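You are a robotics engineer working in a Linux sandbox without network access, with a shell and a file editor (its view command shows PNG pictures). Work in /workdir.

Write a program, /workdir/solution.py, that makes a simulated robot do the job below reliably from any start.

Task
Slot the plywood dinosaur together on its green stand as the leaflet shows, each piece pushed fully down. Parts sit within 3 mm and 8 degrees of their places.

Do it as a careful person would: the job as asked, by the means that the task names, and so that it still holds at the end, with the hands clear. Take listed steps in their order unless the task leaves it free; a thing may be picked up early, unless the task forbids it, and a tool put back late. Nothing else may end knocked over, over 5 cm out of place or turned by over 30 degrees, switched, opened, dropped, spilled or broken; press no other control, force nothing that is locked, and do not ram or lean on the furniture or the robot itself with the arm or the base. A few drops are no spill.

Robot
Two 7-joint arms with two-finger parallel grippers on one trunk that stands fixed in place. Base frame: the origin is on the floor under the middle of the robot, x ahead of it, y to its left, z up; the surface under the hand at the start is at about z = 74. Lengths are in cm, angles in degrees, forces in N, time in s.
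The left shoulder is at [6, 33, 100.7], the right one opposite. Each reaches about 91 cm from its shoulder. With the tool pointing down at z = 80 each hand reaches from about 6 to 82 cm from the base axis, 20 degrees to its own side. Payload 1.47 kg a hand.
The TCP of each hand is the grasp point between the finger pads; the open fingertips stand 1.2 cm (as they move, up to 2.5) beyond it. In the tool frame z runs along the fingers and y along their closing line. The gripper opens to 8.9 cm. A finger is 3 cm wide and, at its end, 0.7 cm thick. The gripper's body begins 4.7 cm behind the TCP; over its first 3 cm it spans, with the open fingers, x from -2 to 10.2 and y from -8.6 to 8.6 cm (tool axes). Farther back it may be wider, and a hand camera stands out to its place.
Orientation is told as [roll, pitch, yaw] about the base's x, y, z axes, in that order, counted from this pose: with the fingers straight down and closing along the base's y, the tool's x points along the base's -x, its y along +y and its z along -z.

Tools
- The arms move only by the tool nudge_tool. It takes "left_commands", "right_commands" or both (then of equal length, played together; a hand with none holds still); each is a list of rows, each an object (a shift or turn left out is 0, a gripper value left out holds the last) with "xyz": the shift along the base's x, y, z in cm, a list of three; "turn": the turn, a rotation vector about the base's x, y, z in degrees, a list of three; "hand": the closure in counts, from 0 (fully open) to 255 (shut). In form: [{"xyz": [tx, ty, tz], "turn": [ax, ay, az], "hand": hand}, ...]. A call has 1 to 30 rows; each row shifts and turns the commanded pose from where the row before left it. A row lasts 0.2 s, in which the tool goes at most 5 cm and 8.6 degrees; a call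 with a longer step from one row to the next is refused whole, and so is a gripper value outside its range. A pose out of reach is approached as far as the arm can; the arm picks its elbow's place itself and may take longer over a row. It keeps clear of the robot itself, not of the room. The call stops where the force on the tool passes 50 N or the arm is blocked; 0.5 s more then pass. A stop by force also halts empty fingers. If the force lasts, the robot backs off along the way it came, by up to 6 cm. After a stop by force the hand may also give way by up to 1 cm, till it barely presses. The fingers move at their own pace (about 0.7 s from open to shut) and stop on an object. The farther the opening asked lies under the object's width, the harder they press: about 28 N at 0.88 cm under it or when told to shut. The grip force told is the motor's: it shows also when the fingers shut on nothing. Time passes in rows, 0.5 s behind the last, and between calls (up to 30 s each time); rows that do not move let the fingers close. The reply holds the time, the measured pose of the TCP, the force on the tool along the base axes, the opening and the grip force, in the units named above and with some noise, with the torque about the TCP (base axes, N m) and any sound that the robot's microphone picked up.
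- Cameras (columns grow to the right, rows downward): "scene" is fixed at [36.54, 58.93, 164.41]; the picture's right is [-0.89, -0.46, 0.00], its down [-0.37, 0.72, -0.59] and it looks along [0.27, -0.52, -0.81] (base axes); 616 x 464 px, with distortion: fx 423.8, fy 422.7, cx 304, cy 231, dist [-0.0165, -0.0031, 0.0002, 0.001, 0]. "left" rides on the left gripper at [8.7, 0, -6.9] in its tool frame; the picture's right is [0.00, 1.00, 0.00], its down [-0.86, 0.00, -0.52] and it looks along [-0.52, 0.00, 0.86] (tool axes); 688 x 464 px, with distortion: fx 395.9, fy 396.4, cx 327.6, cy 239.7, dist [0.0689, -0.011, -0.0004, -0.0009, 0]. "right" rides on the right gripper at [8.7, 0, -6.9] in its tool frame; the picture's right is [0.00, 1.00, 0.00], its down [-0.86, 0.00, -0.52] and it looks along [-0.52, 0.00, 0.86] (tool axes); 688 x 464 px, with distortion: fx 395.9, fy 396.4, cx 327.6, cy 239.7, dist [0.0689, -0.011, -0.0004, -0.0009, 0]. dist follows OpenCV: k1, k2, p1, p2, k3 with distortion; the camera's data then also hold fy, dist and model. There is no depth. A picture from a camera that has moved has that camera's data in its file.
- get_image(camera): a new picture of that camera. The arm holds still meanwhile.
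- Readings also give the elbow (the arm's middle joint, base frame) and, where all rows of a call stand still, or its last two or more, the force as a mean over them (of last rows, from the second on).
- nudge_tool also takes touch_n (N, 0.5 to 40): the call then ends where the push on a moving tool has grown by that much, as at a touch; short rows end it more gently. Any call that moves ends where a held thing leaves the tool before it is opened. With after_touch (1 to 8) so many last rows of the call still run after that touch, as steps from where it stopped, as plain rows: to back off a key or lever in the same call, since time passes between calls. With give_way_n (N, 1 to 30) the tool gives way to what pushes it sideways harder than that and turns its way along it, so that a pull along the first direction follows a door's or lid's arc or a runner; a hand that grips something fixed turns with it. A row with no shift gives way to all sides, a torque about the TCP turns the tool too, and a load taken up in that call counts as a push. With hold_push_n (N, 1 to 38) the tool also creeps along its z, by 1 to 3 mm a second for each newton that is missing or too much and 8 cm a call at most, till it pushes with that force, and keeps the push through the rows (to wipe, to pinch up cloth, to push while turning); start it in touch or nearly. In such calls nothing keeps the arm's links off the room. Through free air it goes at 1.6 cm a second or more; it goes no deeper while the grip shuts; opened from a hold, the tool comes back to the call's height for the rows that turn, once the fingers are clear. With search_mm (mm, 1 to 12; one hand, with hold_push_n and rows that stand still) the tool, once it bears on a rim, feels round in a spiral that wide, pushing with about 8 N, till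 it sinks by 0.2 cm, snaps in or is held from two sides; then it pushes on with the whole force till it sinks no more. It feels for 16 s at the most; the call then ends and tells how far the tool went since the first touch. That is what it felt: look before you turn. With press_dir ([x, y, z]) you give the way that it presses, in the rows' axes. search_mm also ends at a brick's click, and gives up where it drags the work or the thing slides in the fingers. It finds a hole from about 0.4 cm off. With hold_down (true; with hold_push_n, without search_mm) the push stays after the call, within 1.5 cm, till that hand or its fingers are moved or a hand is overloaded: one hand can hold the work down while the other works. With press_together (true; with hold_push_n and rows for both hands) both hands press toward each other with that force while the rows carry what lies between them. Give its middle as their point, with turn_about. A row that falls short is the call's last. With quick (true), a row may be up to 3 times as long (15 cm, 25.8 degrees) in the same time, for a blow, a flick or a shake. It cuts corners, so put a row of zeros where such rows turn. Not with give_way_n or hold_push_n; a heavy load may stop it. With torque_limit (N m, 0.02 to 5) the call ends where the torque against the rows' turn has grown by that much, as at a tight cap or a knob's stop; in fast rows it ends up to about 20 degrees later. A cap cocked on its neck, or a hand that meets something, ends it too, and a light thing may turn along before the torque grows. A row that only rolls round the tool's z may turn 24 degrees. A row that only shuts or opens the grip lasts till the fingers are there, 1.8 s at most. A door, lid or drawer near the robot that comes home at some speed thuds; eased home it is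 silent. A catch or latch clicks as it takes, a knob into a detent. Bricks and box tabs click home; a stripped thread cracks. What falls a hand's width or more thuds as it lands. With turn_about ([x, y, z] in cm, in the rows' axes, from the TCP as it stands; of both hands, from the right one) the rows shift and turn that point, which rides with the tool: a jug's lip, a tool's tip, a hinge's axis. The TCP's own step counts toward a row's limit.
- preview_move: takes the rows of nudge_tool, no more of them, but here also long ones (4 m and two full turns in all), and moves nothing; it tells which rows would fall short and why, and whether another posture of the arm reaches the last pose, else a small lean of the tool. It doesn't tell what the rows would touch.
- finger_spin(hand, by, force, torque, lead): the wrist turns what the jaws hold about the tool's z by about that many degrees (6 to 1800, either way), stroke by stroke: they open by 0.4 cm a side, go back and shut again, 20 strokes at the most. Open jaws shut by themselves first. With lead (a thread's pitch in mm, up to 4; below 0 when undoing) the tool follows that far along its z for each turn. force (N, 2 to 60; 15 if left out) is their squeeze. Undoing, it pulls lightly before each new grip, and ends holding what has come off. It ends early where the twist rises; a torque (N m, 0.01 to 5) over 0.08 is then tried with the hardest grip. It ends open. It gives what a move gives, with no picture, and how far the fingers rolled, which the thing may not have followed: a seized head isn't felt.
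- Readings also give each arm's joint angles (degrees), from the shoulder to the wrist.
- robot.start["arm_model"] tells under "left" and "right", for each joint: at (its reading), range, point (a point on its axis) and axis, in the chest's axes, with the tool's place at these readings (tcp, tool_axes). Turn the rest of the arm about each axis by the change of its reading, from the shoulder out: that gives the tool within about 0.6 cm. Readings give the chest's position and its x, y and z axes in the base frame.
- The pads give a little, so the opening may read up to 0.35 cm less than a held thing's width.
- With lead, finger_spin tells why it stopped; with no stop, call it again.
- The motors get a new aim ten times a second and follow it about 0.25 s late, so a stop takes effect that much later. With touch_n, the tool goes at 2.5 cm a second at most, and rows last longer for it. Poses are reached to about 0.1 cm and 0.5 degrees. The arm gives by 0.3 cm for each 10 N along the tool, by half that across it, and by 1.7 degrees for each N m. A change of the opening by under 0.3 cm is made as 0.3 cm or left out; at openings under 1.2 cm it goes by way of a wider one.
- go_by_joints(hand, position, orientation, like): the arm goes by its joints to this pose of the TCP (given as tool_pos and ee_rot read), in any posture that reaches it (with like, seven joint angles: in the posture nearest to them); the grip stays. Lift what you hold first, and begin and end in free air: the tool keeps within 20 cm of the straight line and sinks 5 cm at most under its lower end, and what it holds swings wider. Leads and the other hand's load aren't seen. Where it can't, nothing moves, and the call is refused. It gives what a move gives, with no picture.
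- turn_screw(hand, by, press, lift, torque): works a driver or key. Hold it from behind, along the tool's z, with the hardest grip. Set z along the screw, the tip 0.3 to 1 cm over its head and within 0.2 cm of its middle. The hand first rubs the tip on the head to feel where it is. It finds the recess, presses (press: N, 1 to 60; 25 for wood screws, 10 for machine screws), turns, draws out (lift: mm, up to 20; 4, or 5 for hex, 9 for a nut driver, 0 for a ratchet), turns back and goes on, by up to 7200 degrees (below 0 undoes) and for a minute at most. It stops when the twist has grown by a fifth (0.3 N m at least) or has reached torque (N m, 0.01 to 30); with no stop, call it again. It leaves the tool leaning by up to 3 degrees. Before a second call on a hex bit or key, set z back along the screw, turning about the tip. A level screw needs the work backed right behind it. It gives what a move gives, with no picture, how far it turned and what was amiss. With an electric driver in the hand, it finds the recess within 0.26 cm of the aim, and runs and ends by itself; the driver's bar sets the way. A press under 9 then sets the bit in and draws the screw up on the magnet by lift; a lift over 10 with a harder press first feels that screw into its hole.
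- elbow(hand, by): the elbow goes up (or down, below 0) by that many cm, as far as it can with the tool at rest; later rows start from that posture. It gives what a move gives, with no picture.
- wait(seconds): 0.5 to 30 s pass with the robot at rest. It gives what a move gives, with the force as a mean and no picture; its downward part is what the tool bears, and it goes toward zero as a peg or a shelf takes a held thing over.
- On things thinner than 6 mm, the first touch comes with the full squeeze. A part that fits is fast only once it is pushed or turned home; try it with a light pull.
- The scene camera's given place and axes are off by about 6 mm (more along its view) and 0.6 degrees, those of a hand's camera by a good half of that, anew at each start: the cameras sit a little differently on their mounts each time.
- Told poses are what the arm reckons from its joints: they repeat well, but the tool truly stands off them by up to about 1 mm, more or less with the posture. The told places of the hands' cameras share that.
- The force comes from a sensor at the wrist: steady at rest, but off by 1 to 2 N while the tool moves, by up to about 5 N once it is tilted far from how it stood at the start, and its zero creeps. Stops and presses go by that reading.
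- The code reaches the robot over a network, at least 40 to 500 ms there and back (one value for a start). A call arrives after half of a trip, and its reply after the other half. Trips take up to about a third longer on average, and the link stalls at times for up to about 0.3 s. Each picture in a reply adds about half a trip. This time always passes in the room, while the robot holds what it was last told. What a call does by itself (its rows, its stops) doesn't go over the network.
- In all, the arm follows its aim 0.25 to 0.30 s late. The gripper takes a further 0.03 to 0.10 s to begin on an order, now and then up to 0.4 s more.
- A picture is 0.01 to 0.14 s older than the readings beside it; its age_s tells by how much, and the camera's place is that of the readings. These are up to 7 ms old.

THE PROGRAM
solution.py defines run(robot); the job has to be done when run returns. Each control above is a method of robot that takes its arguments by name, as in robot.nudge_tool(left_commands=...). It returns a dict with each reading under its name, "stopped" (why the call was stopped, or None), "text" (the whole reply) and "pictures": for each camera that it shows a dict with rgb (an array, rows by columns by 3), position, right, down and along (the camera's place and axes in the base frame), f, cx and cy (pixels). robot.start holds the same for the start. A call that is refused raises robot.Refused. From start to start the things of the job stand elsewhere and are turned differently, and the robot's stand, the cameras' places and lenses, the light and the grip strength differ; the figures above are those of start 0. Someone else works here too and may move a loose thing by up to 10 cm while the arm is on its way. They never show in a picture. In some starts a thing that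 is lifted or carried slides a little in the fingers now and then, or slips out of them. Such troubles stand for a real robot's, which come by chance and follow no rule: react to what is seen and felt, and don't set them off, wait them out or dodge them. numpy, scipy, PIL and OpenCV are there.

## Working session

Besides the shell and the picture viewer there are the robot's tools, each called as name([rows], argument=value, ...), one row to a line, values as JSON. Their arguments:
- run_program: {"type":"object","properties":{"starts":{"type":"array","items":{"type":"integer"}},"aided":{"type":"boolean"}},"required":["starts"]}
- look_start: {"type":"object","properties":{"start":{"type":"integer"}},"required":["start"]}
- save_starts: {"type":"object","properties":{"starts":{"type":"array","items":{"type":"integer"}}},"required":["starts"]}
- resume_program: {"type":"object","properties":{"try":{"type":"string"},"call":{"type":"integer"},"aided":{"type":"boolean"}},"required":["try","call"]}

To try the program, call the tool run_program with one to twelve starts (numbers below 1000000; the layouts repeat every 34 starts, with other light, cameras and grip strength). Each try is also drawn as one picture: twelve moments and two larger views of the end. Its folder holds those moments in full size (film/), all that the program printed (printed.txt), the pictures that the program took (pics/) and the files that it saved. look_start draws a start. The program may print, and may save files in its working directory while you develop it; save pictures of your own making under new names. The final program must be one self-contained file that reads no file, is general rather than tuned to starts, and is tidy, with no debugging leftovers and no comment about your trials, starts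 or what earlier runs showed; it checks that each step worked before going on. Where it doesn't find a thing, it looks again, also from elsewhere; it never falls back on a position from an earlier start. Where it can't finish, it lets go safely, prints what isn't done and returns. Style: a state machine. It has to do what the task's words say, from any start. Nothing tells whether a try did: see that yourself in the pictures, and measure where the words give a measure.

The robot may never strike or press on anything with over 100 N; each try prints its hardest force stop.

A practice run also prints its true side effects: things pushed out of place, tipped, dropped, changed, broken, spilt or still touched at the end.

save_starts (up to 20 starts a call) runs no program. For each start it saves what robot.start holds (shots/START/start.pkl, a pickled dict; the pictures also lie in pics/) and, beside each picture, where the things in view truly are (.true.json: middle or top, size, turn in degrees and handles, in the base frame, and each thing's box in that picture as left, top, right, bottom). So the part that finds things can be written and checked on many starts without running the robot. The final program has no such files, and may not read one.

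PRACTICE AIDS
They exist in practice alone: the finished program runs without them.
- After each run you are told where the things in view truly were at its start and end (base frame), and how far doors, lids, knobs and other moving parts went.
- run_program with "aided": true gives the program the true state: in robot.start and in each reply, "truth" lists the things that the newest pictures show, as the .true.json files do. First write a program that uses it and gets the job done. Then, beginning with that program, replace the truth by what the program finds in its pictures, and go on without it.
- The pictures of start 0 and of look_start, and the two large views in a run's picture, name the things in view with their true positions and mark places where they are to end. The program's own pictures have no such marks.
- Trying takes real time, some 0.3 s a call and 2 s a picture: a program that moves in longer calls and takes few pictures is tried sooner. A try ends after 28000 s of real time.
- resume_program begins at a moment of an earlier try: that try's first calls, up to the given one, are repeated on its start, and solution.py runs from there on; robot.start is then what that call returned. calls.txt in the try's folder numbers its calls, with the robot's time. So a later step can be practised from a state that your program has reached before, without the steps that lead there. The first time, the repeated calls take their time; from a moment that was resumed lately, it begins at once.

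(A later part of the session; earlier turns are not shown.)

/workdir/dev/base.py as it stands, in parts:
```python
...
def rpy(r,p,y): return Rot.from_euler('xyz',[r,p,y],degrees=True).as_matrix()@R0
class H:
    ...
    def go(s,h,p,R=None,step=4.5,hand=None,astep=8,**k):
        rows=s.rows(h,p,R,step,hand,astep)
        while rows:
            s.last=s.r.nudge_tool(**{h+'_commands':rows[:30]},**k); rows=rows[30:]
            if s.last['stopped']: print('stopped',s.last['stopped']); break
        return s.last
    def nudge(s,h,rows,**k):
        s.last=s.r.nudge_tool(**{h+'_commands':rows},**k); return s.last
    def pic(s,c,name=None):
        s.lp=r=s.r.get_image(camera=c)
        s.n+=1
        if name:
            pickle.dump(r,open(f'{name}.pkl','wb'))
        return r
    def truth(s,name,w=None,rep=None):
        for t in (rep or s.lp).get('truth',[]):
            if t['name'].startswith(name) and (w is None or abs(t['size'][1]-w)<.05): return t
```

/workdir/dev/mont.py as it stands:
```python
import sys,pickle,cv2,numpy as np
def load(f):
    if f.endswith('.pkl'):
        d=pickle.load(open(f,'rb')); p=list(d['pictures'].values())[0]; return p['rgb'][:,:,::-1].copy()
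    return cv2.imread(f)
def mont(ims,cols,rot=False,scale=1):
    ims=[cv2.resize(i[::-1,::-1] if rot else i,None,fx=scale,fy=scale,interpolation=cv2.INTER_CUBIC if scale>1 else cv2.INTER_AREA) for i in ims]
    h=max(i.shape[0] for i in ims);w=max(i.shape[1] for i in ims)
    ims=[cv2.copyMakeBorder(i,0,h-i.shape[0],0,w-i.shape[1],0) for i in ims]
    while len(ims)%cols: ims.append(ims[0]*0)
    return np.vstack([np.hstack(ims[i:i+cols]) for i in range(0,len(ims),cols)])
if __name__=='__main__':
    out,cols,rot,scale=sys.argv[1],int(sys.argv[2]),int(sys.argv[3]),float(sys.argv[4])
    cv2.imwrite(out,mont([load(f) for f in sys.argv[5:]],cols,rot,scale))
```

View /workdir/view/a.png

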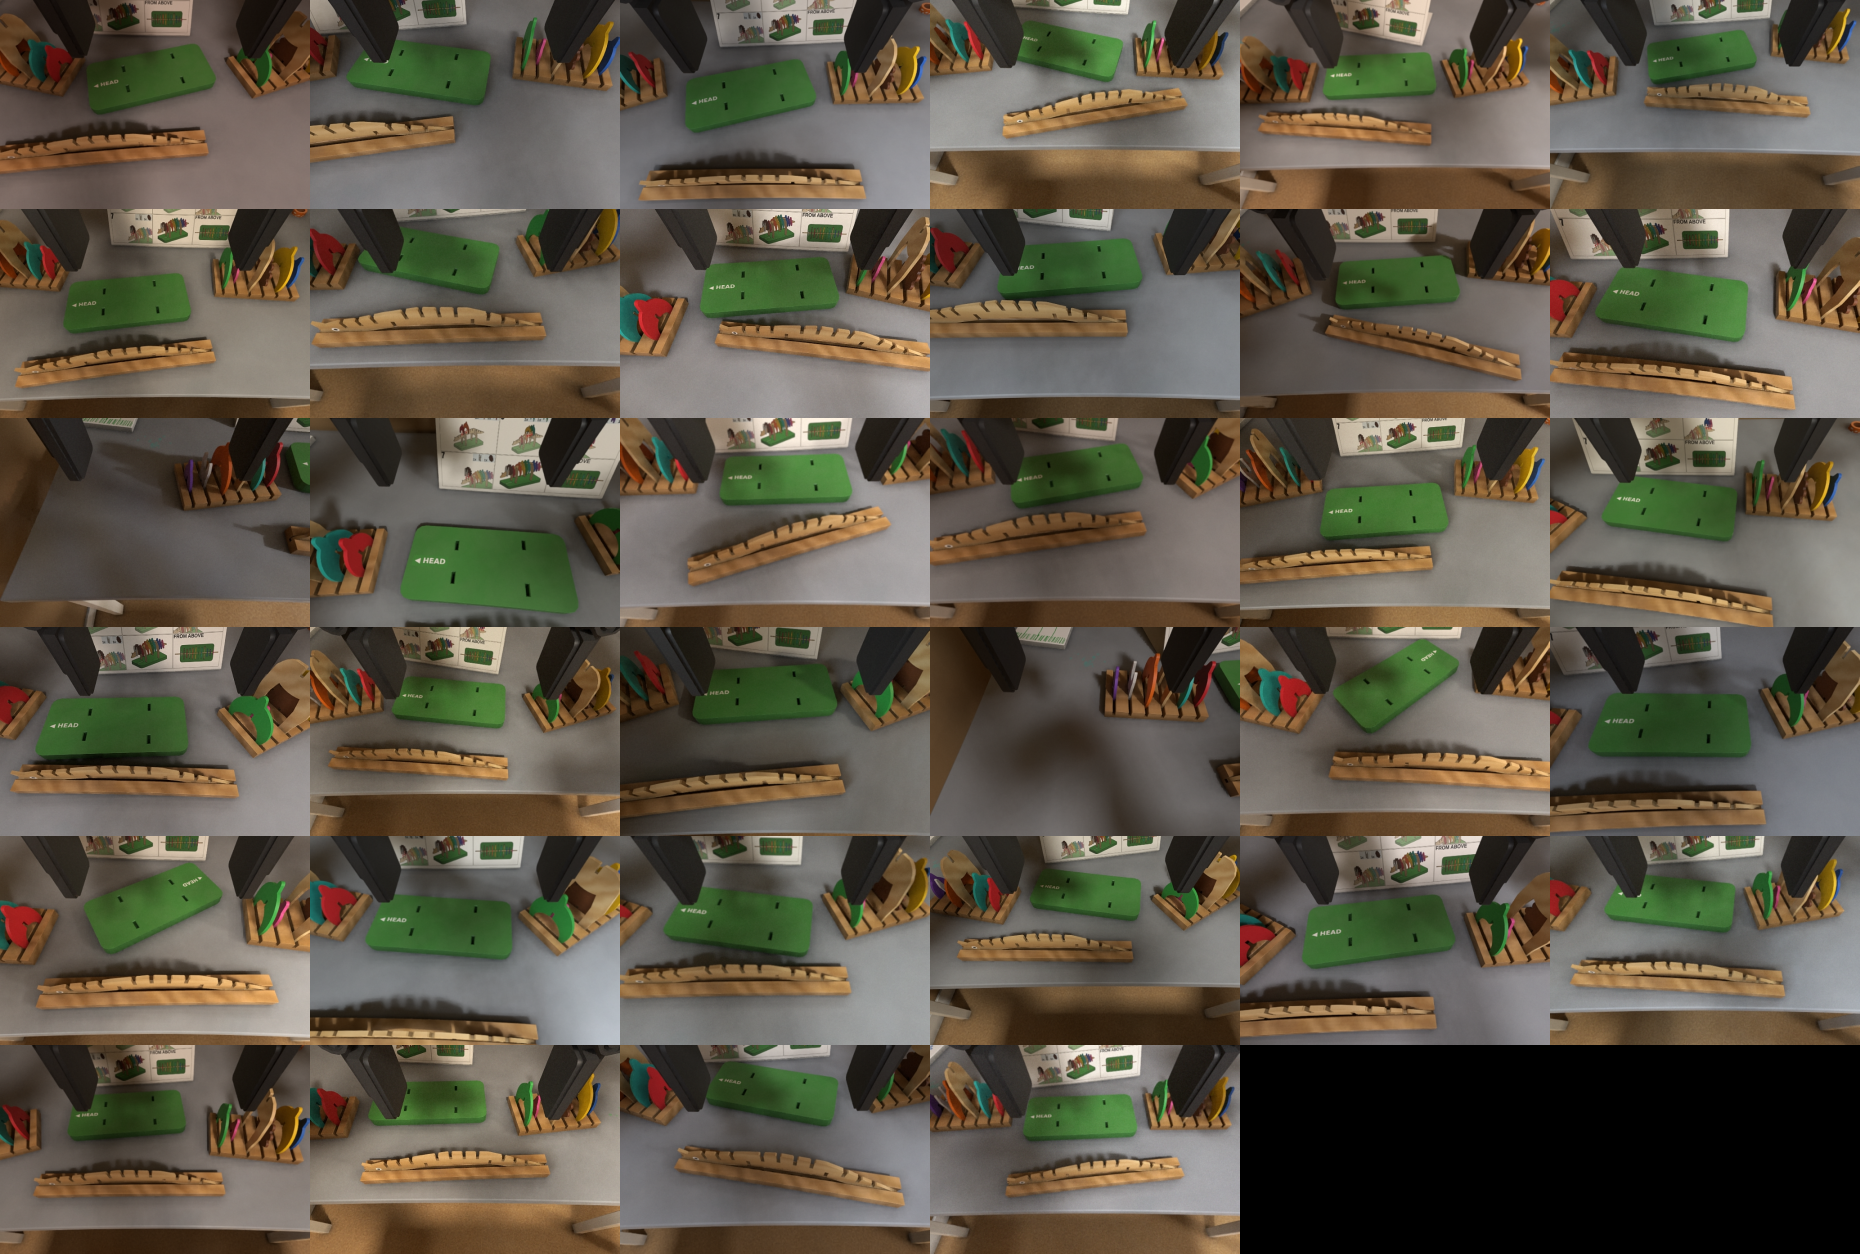

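run_program(starts=[30], aided=true)

```text
start 30: the program ran to its end; ended at 71 s after 52 calls; force stops 0; side effects: none; picture: runs/006_start30/film.png
truly, at the start (base frame, cm): dinosaur stand middle [64.3, 20.5, 75.3], turned -85.0 degrees; dinosaur backbone middle [42.9, 17.9, 78.8], turned -90.0 degrees; front legs piece middle [56.2, 53.2, 82.1], turned -71.0 degrees; hind legs piece middle [56.6, -11.3, 82.2], turned -97.0 degrees; dinosaur rib middle [58.5, 46.5, 79.6], turned -71.0 degrees; dinosaur rib middle [55.0, 56.5, 80.3], turned -71.0 degrees; dinosaur rib middle [55.8, -18.3, 80.7], turned -97.0 degrees; dinosaur rib middle [57.4, -4.4, 80.5], turned -97.0 degrees; dinosaur rib middle [57.3, 49.8, 80.0], turned -71.0 degrees; dinosaur rib middle [55.4, -21.8, 79.1], turned -97.0 degrees; dinosaur rib middle [52.7, 63.1, 78.6], turned -71.0 degrees; dinosaur rib middle [57.0, -7.9, 78.1], turned -97.0 degrees; neck frill middle [56.2, -14.8, 79.0], turned -97.0 degrees; horns piece middle [53.8, 59.7, 78.8], turned -71.0 degrees; grooved batten middle [42.9, 17.7, 75.1], turned -90.0 degrees; slotted parts block middle [56.4, -13.1, 75.1], turned -97.0 degrees
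truly, at the end (base frame, cm): dinosaur stand middle [64.3, 20.5, 75.3], turned -85.0 degrees; dinosaur backbone middle [42.9, 17.9, 78.8], turned -90.0 degrees; front legs piece middle [56.2, 53.2, 82.1], turned -71.0 degrees; hind legs piece middle [56.6, -11.3, 82.2], turned -97.0 degrees; dinosaur rib middle [58.4, 46.6, 79.6], turned -71.0 degrees; dinosaur rib middle [55.0, 56.5, 80.3], turned -71.0 degrees; dinosaur rib middle [55.8, -18.3, 80.7], turned -97.0 degrees; dinosaur rib middle [57.4, -4.4, 80.5], turned -97.0 degrees; dinosaur rib middle [57.3, 49.8, 80.0], turned -71.0 degrees; dinosaur rib middle [55.4, -21.8, 79.1], turned -97.0 degrees; dinosaur rib middle [52.7, 63.1, 78.6], turned -71.0 degrees; dinosaur rib middle [57.0, -7.9, 78.1], turned -97.0 degrees; neck frill middle [56.2, -14.8, 79.0], turned -97.0 degrees; horns piece middle [53.8, 59.7, 78.8], turned -71.0 degrees; slotted parts block middle [55.6, 54.8, 75.1], turned -71.0 degrees; slotted parts block middle [56.4, -13.1, 75.1], turned -97.0 degrees
0 8.88 0.0 0.9
64 6.67 0.1 2.7
128 4.39 0.2 3.9
160 3.27 0.1 5.6
192 2.21 0.1 6.8
200 1.88 0.2 7.9
210 1.58 0.0 9.8
220 1.19 0.1 11.4
230 0.79 0.0 13.0
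240 0.4 0.1 14.6
255 0.0 22.4 15.7
200 1.88 0.0 17.5
front 0.59 26.5 [-0.2, -0.5, 0.1] [-0.07, -0.03, 0.02]
0.59 [0.2, 0.2, -0.2]
time_s: 37.4
left_tool_pos: [45.02, 12.05, 108.04]
left_ee_rot: [0.0, -0.1, 0.2]
left_wrist_force: [-0.1, -0.1, -0.5]
left_wrist_torque: [0.01, -0.02, 0.01]
left_grip_width: 0.59
left_finger_force: 27.1
left_joint angles: [88.2, -12.7, -53.5, 105.8, -10.3, 81.9, -142.9]
left_elbow: [10.1, 36.51, 130.0]
right_tool_pos: [44.34, -2.64, 103.76]
right_ee_rot: [9.7, -51.5, 70.3]
right_wrist_force: [-0.6, 0.8, 0.9]
right_wrist_torque: [-0.15, -0.01, -0.12]
right_grip_width: 1.95
right_finger_force: 0.1
right_joint angles: [132.7, -115.9, -57.3, 133.0, -85.6, 78.7, -175.7]
right_elbow: [28.0, -50.3, 90.49]
right hand out of reach, approached as far as the arm can: row 13 (row 13: joint 2, 7 at its end (1 is at the shoulder); short by 1.6 cm and 8.0 degrees)
right joints allow a turn about the tool's z of: [350.0, 0.0]
chest position: [-0.01, 0.03, 100.69]
chest axes: [[1.0, 0.0001, 0.0], [-0.0001, 1.0, 0.0], [0.0, 0.0, 1.0]]
[56.21, 53.21, 89.99] 89.5
red 0.59 27.7 [0.0, 0.6, -0.1] [0.02, 0.03, -0.01]
0.59 [0.3, 0.3, -0.2]
time_s: 60.3
left_tool_pos: [45.04, 12.0, 108.03]
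left_ee_rot: [0.1, 0.1, 0.0]
left_wrist_force: [0.2, 0.1, -0.3]
left_wrist_torque: [-0.03, 0.03, 0.01]
left_grip_width: 0.59
left_finger_force: 27.2
left_joint angles: [93.5, -14.1, -57.6, 105.5, -12.0, 82.4, -141.7]
left_elbow: [10.72, 37.1, 129.81]
right_tool_pos: [44.34, -2.54, 103.9]
right_ee_rot: [9.7, -51.4, 70.2]
right_wrist_force: [0.0, 0.5, 1.4]
right_wrist_torque: [-0.18, 0.04, -0.07]
right_grip_width: 1.95
right_finger_force: 0.0
right_joint angles: [132.9, -115.4, -57.3, 132.8, -85.5, 78.5, -175.5]
right_elbow: [28.1, -50.31, 90.7]
right hand out of reach, approached as far as the arm can: row 1 (row 1: joint 2, 7 at its end (1 is at the shoulder); short by 1.8 cm and 7.0 degrees)
right joints allow a turn about the tool's z of: [350.0, 0.0]
chest position: [-0.01, 0.03, 100.69]
chest axes: [[1.0, 0.0, 0.0], [0.0, 1.0, 0.0], [0.0, 0.0, 1.0]]
[58.49, 46.59, 84.93] 84.4
```

```bash
cd /workdir && d=runs/006_start30; python3 dev/mont.py view/a.png 3 1 0.9 $d/fing{0,200,255}.pkl $d/front_{above,held,face}.pkl $d/red_{above,held,face}.pkl
```

```text
(no output)
```

View /workdir/view/a.png

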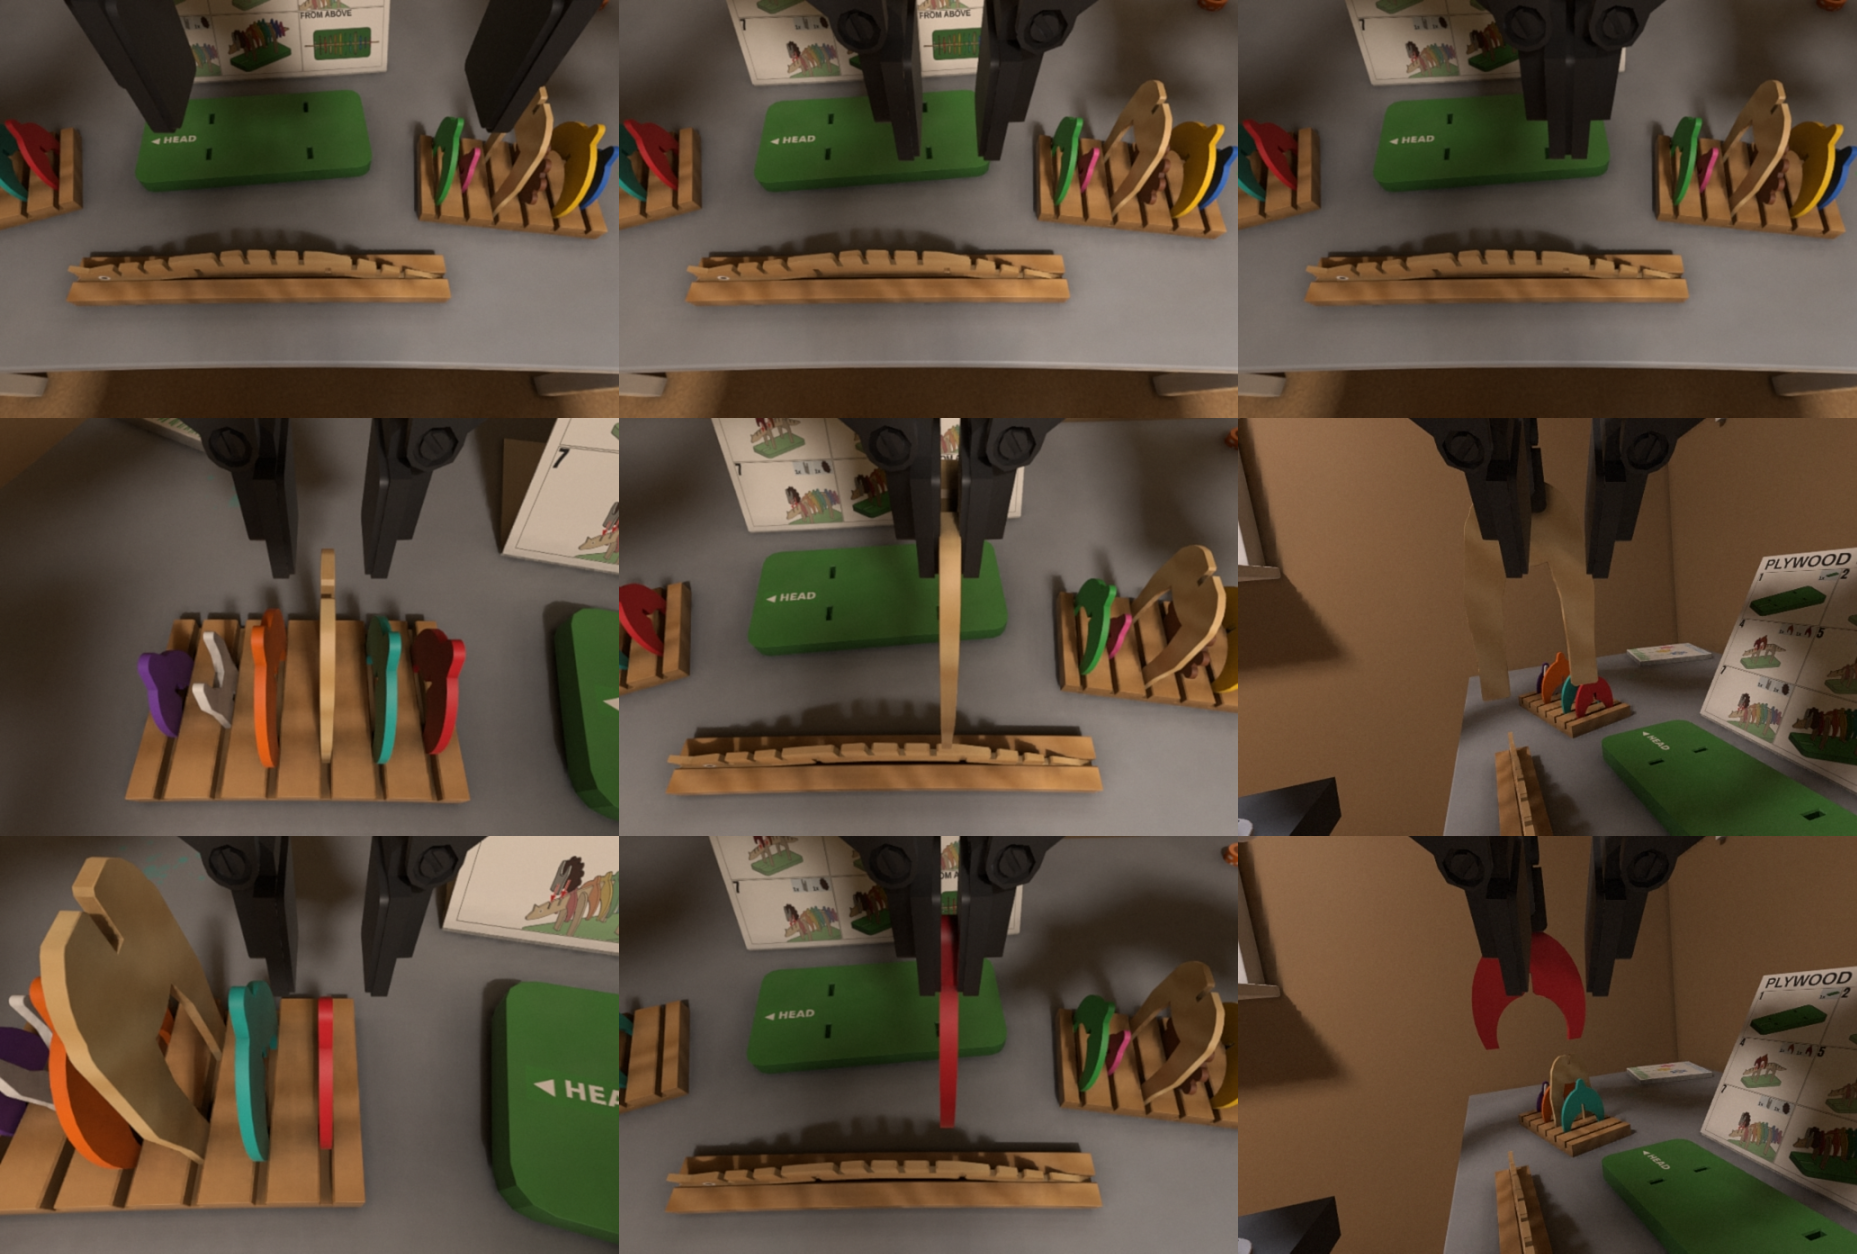

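```bash
cd /workdir && cat > dev/ex3.py <<'E'
CAM=np.array([8.7,0,-6.9]); ALONG=np.array([-.518,0,.8554])
def Rx(a): return Rot.from_euler('x',a,degrees=True).as_matrix()
def lookat(h,hand,pt,dist,R,**k):
    h.go(hand,np.array(pt)-R@ALONG*dist-R@CAM,R,**k)
def snap(h,c,name):
    r=h.pic(c); r=dict(r); r['pose']=h.last; pickle.dump(r,open(name+'.pkl','wb'))
def run(robot):
    h=H(robot)
    T=robot.start
    h.go('left',[45,35,110],rpy(0,0,100)); h.go('left',[45,35,110],rpy(0,0,180))
    h.go('right',[45,-25,110],rpy(0,0,-100)); h.go('right',[45,-25,110],rpy(0,0,180))
    todo=[('left','front',None,'front'),('left','dinosaur rib',8.0,'red'),('left','dinosaur rib',10.0,'orange'),('left','dinosaur rib',9.4,'teal'),('left','dinosaur rib',5.6,'purple'),('left','horns',None,'horns'),
          ('right','hind',None,'hind'),('right','dinosaur rib',10.8,'green'),('right','dinosaur rib',11.4,'yellow'),('right','dinosaur rib',7.0,'blue'),('right','dinosaur rib',4.4,'pink'),('right','neck',None,'frill'),('left','dinosaur back',None,'spine')]
    st=h.truth('dinosaur stand',None,T); sc=np.array(st['centre']);sc[2]=76.6
    a=np.radians(st['yaw']); ax=np.array([np.cos(a),np.sin(a),0])
    for i,(u,d) in enumerate([(0,27),(-7,15),(7,15)]):
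        lookat(h,'left',sc+ax*u,d,rpy(0,31,st['yaw']+270)); snap(h,'left',f'stand{i}')
    h.go('left',[45,35,110],rpy(0,0,180))
    k=0
    for hand,n,w,name in todo:
        t=h.truth(n,w,T); c=t['centre']; top=t['foot_top_z'][1]; hh=t['size'][2]
        R=rpy(0,0,t['yaw']+(270 if name!='spine' else 180))
        o='right' if hand=='left' else 'left'; sg=1 if hand=='left' else -1
        h.go(hand,[c[0],c[1],108],R,hand=190)
        h.go(hand,[c[0],c[1],top+1.0],R,step=2.5)
        r=h.nudge(hand,[{'hand':255}]); print(name,r[hand+'_grip_width'],r[hand+'_wrist_force'])
        h.go(hand,[c[0],c[1],110],R,step=3)
        Rh=Rx(-62*sg)@rpy(0,0,180); P=np.array([42,14*sg,104.]) if name!='spine' else np.array([50,14,104.])
        h.go(o,[42,-25*sg,115],rpy(0,0,180),hand=0)
        r=h.go(hand,P,Rh)
        mid=P+Rh[:,2]*(1+hh/2)
        Rv=Rx(28*sg)@rpy(0,31,180)
        for i,dx in enumerate([0] if name!='spine' else [-14,-7,0,7,14]):
            lookat(h,o,mid+[dx,0,0],17,Rv)
            if 'out of reach' in h.last['text']: print([l for l in h.last['text'].split('\n') if 'out of' in l])
            snap(h,o,name+f'_face{i}')
        if name=='spine':
            lookat(h,o,mid,30,Rx(28*sg)@rpy(0,31,270)); snap(h,o,'spine_all')
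        h.go(o,[42,-25*sg,115],rpy(0,0,180))
        if name in('front','hind'):
            c=[40,52*sg if sg>0 else -25,0]; R=Rx(-80*sg)@rpy(0,0,180)
            h.go(hand,[c[0],c[1]+10*sg,104],R);h.go(hand,[c[0],c[1]+10*sg,86],R);h.nudge(hand,[{'hand':100}]);h.go(hand,[c[0],c[1]+10*sg,100],rpy(0,0,180))
            continue
        h.go(hand,[c[0],c[1],110],R)
        h.go(hand,[c[0],c[1],top+3.5],R)
        r=h.go(hand,[c[0],c[1],top+1.0],R,step=.5,touch_n=5)
        h.nudge(hand,[{'hand':190}])
        h.go(hand,[c[0],c[1],108],R)
E
cat dev/base.py dev/ex3.py > solution.py
```

```text
(no output)
```

run_program(starts=[30], aided=true)

```text
start 30: the program ran to its end; ended at 400 s after 201 calls; force stops 0; side effects: none; picture: runs/007_start30/film.png
truly, at the start (base frame, cm): dinosaur stand middle [64.3, 20.5, 75.3], turned -85.0 degrees; dinosaur backbone middle [42.9, 17.9, 78.8], turned -90.0 degrees; front legs piece middle [56.2, 53.2, 82.1], turned -71.0 degrees; hind legs piece middle [56.6, -11.3, 82.2], turned -97.0 degrees; dinosaur rib middle [58.5, 46.5, 79.6], turned -71.0 degrees; dinosaur rib middle [55.0, 56.5, 80.3], turned -71.0 degrees; dinosaur rib middle [55.8, -18.3, 80.7], turned -97.0 degrees; dinosaur rib middle [57.4, -4.4, 80.5], turned -97.0 degrees; dinosaur rib middle [57.3, 49.8, 80.0], turned -71.0 degrees; dinosaur rib middle [55.4, -21.8, 79.1], turned -97.0 degrees; dinosaur rib middle [52.7, 63.1, 78.6], turned -71.0 degrees; dinosaur rib middle [57.0, -7.9, 78.1], turned -97.0 degrees; neck frill middle [56.2, -14.8, 79.0], turned -97.0 degrees; horns piece middle [53.8, 59.7, 78.8], turned -71.0 degrees; grooved batten middle [42.9, 17.7, 75.1], turned -90.0 degrees; slotted parts block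 middle [56.4, -13.1, 75.1], turned -97.0 degrees
truly, at the end (base frame, cm): dinosaur stand middle [64.3, 20.5, 75.3], turned -85.0 degrees; dinosaur backbone middle [42.9, 17.9, 78.8], turned -90.0 degrees; front legs piece middle [39.6, 51.3, 74.3], turned 52.0 degrees; hind legs piece middle [39.7, -26.2, 74.3], turned 95.0 degrees; dinosaur rib middle [58.4, 46.6, 79.6], turned -71.0 degrees; dinosaur rib middle [55.0, 56.4, 80.3], turned -71.0 degrees; dinosaur rib middle [55.2, -18.2, 80.7], turned -97.0 degrees; dinosaur rib middle [57.5, -4.1, 80.5], turned -97.0 degrees; dinosaur rib middle [57.2, 49.8, 80.0], turned -71.0 degrees; dinosaur rib middle [55.3, -21.7, 79.1], turned -97.0 degrees; dinosaur rib middle [52.7, 63.1, 78.6], turned -71.0 degrees; dinosaur rib middle [56.8, -7.8, 78.1], turned -97.0 degrees; neck frill middle [56.0, -14.8, 79.0], turned -97.0 degrees; horns piece middle [53.8, 59.7, 78.8], turned -71.0 degrees; grooved batten middle [42.9, 17.7, 75.1], turned -90.0 degrees; slotted parts block middle [56.4, -13.1, 75.1], turned -97.0 degrees
front 0.59 [0.2, -0.3, -0.1]
red 0.59 [0.0, 0.6, -0.2]
orange 0.59 [0.1, -0.5, -0.3]
teal 0.59 [0.0, 0.2, 0.1]
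purple 0.59 [0.2, -0.5, -0.4]
horns 0.59 [0.2, -0.5, -0.2]
stopped stopped in row 5 (left hand): the force on the tool changed by as much as was asked; the commanded pose now lies on the row's line, as far along as the tool got
hind 0.59 [-0.3, -0.1, 0.9]
green 0.59 [-0.7, -1.2, 1.1]
yellow 0.59 [-0.1, -0.5, 0.2]
stopped stopped in row 5 (right hand): the force on the tool changed by as much as was asked; the commanded pose now lies on the row's line, as far along as the tool got
blue 0.59 [0.3, -0.1, 0.5]
pink 0.59 [-2.4, 0.0, 12.4]
stopped stopped in row 6 (right hand): the force on the tool changed by as much as was asked; the commanded pose now lies on the row's line, as far along as the tool got
frill 0.59 [-0.4, -0.2, 0.7]
spine 0.59 [0.1, 0.3, 0.0]
```

```bash
cd /workdir && d=runs/007_start30; python3 dev/mont.py view/a.png 5 0 0.56 $d/*_face*.pkl $d/spine_all.pkl $d/stand[012].pkl
```

```text
(no output)
```

View /workdir/view/a.png

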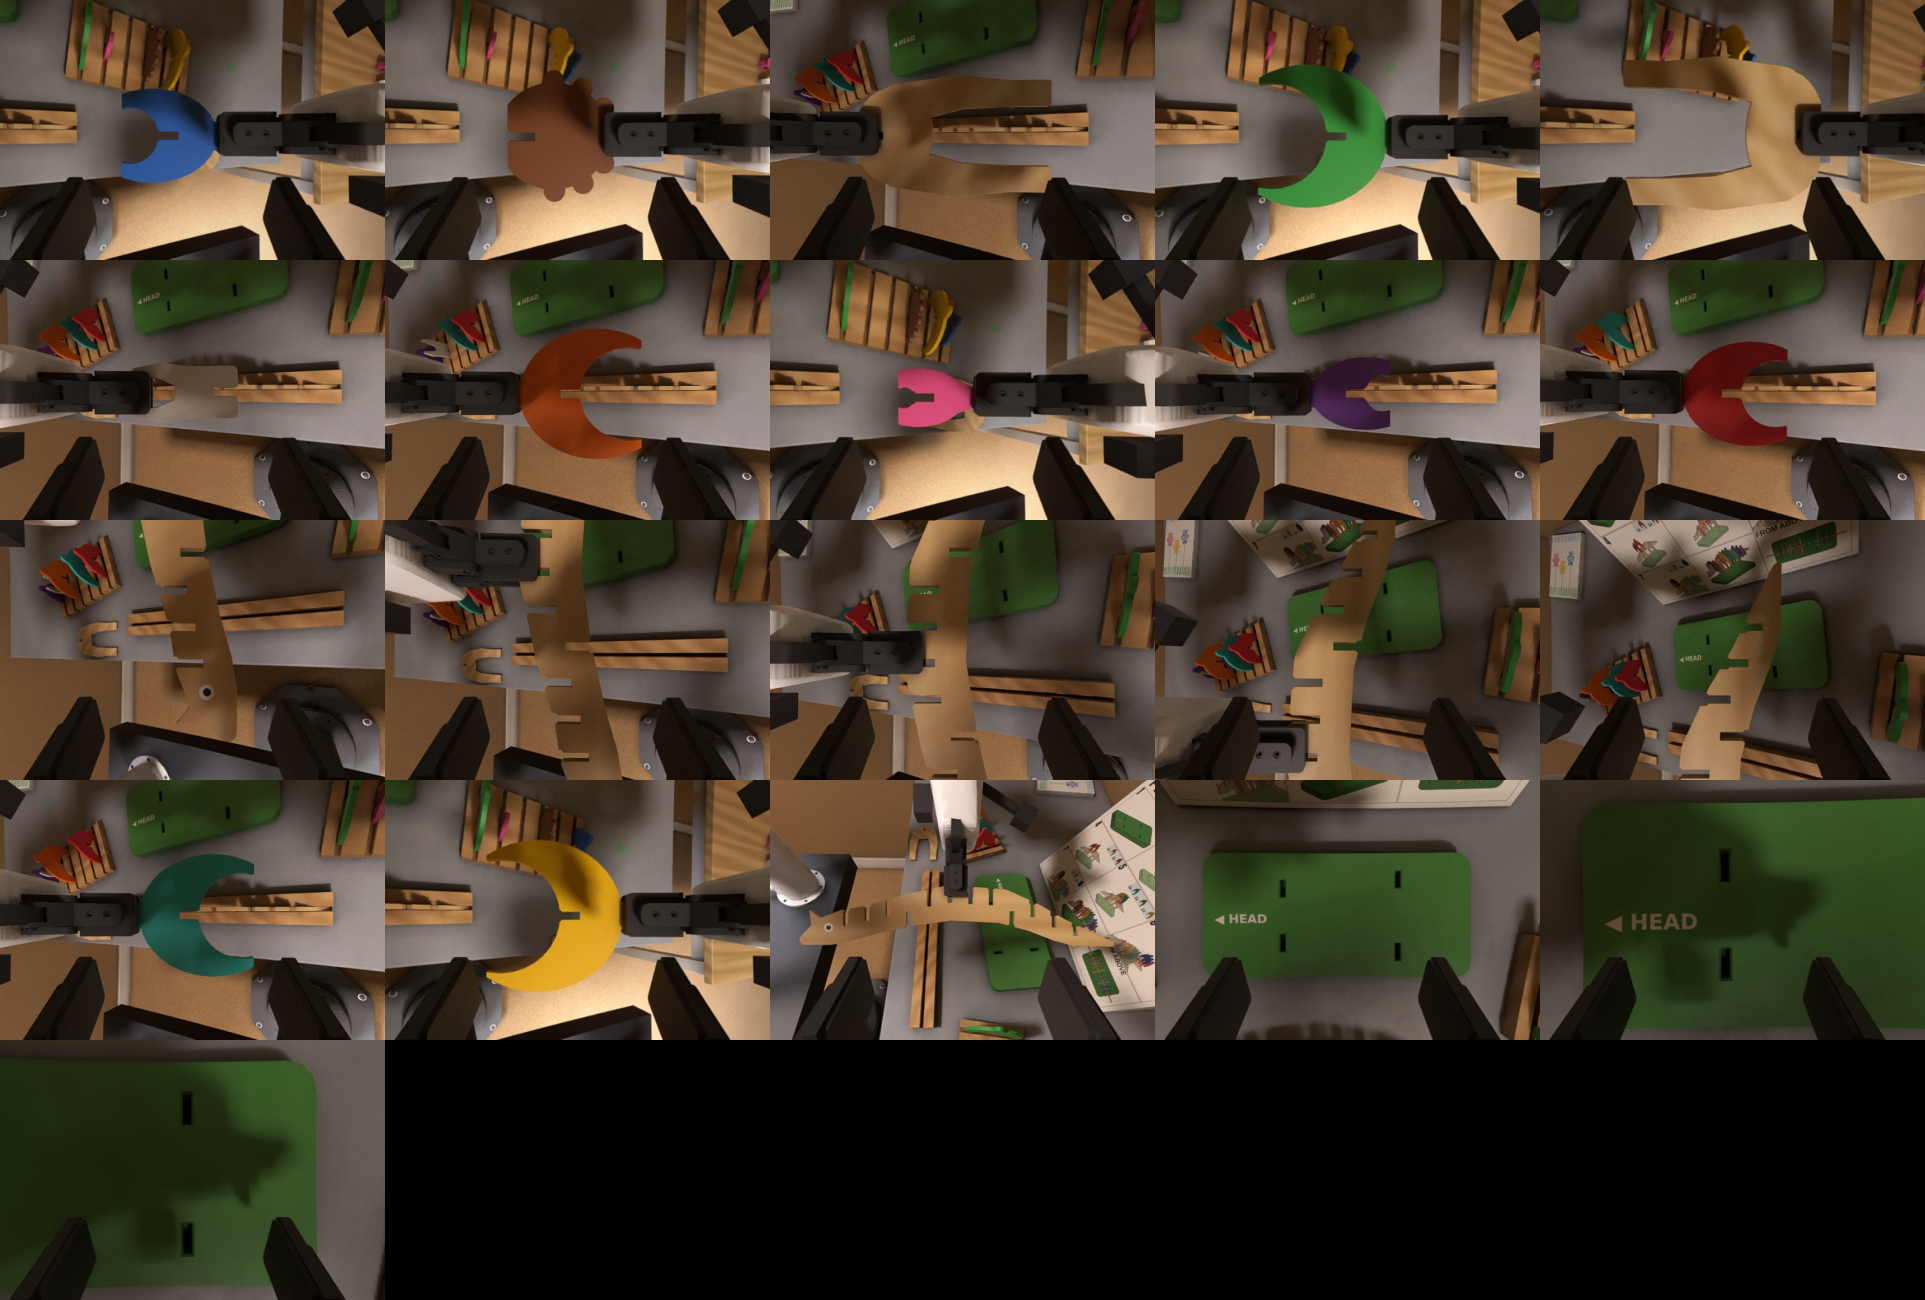

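```bash
cd /workdir && cat > dev/rect.py <<'E'
import sys; sys.path.insert(0,'dev')
from base import *
def proj(p,X):
    d=X-p['position']; z=d@p['along']; x=d@p['right']/z; y=d@p['down']/z
    k1,k2,p1,p2,k3=p['dist']; r2=x*x+y*y; g=1+r2*(k1+r2*(k2+r2*k3))
    return np.stack([p['f']*(x*g+2*p1*x*y+p2*(r2+2*x*x))+p['cx'],p['fy']*(y*g+p1*(r2+2*y*y)+2*p2*x*y)+p['cy']],-1)
def rectify(p,O,U,V,u0,u1,v0,v1,s):
    u=np.arange(u0,u1,1/s); v=np.arange(v1,v0,-1/s)
    X=O+u[None,:,None]*U+v[:,None,None]*V
    q=proj(p,X).astype(np.float32)
    return cv2.remap(p['rgb'][:,:,::-1],q[...,0],q[...,1],cv2.INTER_CUBIC)
def grid(im,u0,u1,v0,v1,s,gam=0.7):
    im=(255*(im/255.)**gam).astype(np.uint8)
    for u in range(int(np.ceil(u0)),int(u1)+1):
        for v in range(int(np.ceil(v0)),int(v1)+1):
            x,y=int(round((u-u0)*s)),int(round((v1-v)*s))
            cv2.drawMarker(im,(x,y),(255,255,0),cv2.MARKER_CROSS,5,1)
        cv2.putText(im,str(u),(int((u-u0)*s)-5,10),0,.4,(255,255,255),1)
    for v in range(int(np.ceil(v0)),int(v1)+1): cv2.putText(im,str(v),(0,int((v1-v)*s)+4),0,.4,(255,255,255),1)
    return im
SZ=dict(front=(9.4,14.7),hind=(11.6,14.8),red=(8,9.6),orange=(10,10.9),yellow=(11.4,11.8),green=(10.8,11.3),teal=(9.4,10.4),blue=(7,8.7),purple=(5.6,7.7),pink=(4.4,6.6),frill=(9.8,8.5),horns=(4.6,8.1),spine=(41.5,8.1))
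def face(name,i=0):
    d=pickle.load(open(f'runs/007_start30/{name}_face{i}.pkl','rb')); c=list(d['pictures'])[0]; p=d['pictures'][c]
    h='left' if c=='right' else 'right'
    P=np.array(d['pose'][h+'_tool_pos']); R=rpy(*d['pose'][h+'_ee_rot'])
    n=R[:,1]*np.sign((p['position']-P)@R[:,1])
    return p,P+R[:,2]*(1+SZ[name][1])+.3*n,R[:,0],-R[:,2],c
if __name__=='__main__':
    from mont import mont
    ims=[grid(rectify(*face(n)[:4],-7,7,-1.5,15,50),-7,7,-1.5,15,50) for n in ('front','hind','yellow')]
    cv2.imwrite('view/a.png',mont(ims,3))
E
python3 dev/rect.py
```

```text
(no output)
```

View /workdir/view/a.png

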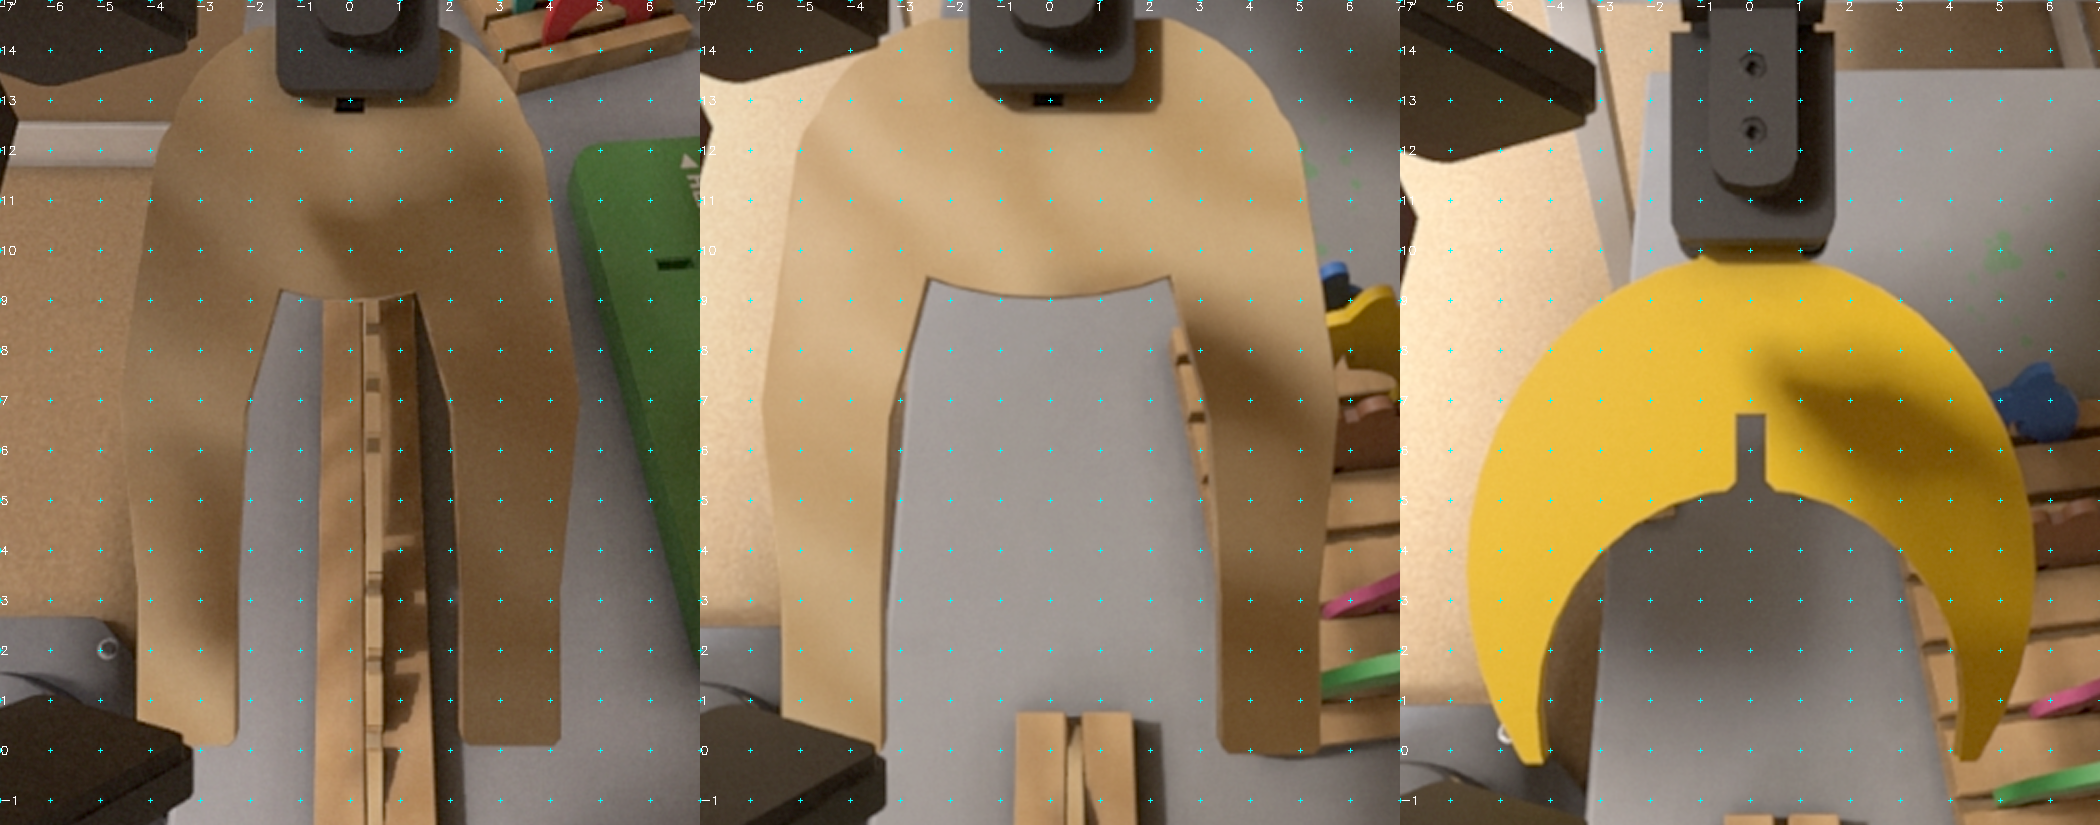

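```bash
cd /workdir && cat > dev/ex4.py <<'E'
CAM=np.array([8.7,0,-6.9]); ALONG=np.array([-.518,0,.8554])
def Rx(a): return Rot.from_euler('x',a,degrees=True).as_matrix()
def Ry(a): return Rot.from_euler('y',a,degrees=True).as_matrix()
def lookat(h,hand,pt,dist,R,**k):
    h.go(hand,np.array(pt)-R@ALONG*dist-R@CAM,R,**k)
def snap(h,c,name):
    r=h.pic(c); r=dict(r); r['pose']=h.last; pickle.dump(r,open(name+'.pkl','wb'))
def run(robot):
    h=H(robot)
    T=robot.start
    h.go('left',[45,35,110],rpy(0,0,100)); h.go('left',[45,35,110],rpy(0,0,180))
    h.go('right',[45,-25,110],rpy(0,0,-100)); h.go('right',[45,-25,110],rpy(0,0,180))
    todo=[('left','front',None,'front'),('left','dinosaur rib',8.0,'red'),('left','dinosaur rib',10.0,'orange'),('left','dinosaur rib',9.4,'teal'),('left','dinosaur rib',5.6,'purple'),('left','horns',None,'horns'),
          ('right','hind',None,'hind'),('right','dinosaur rib',10.8,'green'),('right','dinosaur rib',11.4,'yellow'),('right','dinosaur rib',7.0,'blue'),('right','dinosaur rib',4.4,'pink'),('right','neck',None,'frill'),('left','dinosaur back',None,'spine')]
    spots=[(40,50),(40,64),(68,50),(42,77),(56,76),(66,64),(40,-14),(40,-28),(42,-41),(56,-34),(69,-28),(69,-14),(51,18)]
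    for hand,pt,nm in(('left',[64.3,20.5,76.6],'st'),('left',[55.6,54.8,78],'bl'),('left',[42.9,17.9,78],'ba'),('right',[56.4,-13.1,78],'br')):
        for i,(y,p) in enumerate([(180,31),(120,10),(80,0),(180,0),(240,10),(280,0)]):
            lookat(h,hand,pt,31,rpy(0,p,y)); snap(h,hand,f'cal_{nm}{i}')
        h.go(hand,[45,35 if hand=='left' else -25,110],rpy(0,0,180))
    for (hand,n,w,name),sp in zip(todo,spots):
        t=h.truth(n,w,T); c=t['centre']; top=t['foot_top_z'][1]; hh=t['size'][2]
        R=rpy(0,0,t['yaw']+(270 if name!='spine' else 180))
        sg=1 if hand=='left' else -1
        h.go(hand,[c[0],c[1],104],R,hand=190)
        h.go(hand,[c[0],c[1],top+1.0],R,step=2.5)
        r=h.nudge(hand,[{'hand':255}])
        h.go(hand,[c[0],c[1],108],R,step=3)
        R=Rx(-60*sg)@rpy(0,0,180) if name!='spine' else Ry(-60)@rpy(0,0,90)
        if sp[1]>70 or sp[0]>60: R=Ry(-60)@rpy(0,0,90)
        P=np.array([sp[0],sp[1],0.])-R[:,2]*(hh/2+1); P[2]=74.5+(hh+1)*.5+(1.5 if name=='spine' else 0)
        h.go(hand,[P[0],P[1],104],R);h.go(hand,P+[0,0,2],R,step=3);h.go(hand,P,R,step=.5,touch_n=4);h.nudge(hand,[{'hand':190}])
        h.go(hand,P-R[:,2]*5,R); h.go(hand,[P[0],P[1],102],R)
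        lookat(h,hand,[*sp,74.6],34,rpy(0,31,180)); r=h.nudge(hand,[{'hand':0}]);snap(h,hand,name+'_far')
        ts=[t for t in h.lp['truth'] if t['name'].startswith(n) and t['centre'][2]<76 and np.hypot(t['centre'][0]-sp[0],t['centre'][1]-sp[1])<7]
        print(name,ts)
        if not ts: continue
        c=np.array(ts[0]['centre'])
        for i,dy in enumerate([0] if name!='spine' else [-15,-8,0,8,15]):
            lookat(h,hand,c+[0,dy,0],19,rpy(0,31,180),step=3); snap(h,hand,name+f'_flat{i}')
        lookat(h,hand,c,38,rpy(0,31,180))
E
cat dev/base.py dev/ex4.py > solution.py
```

```text
(no output)
```

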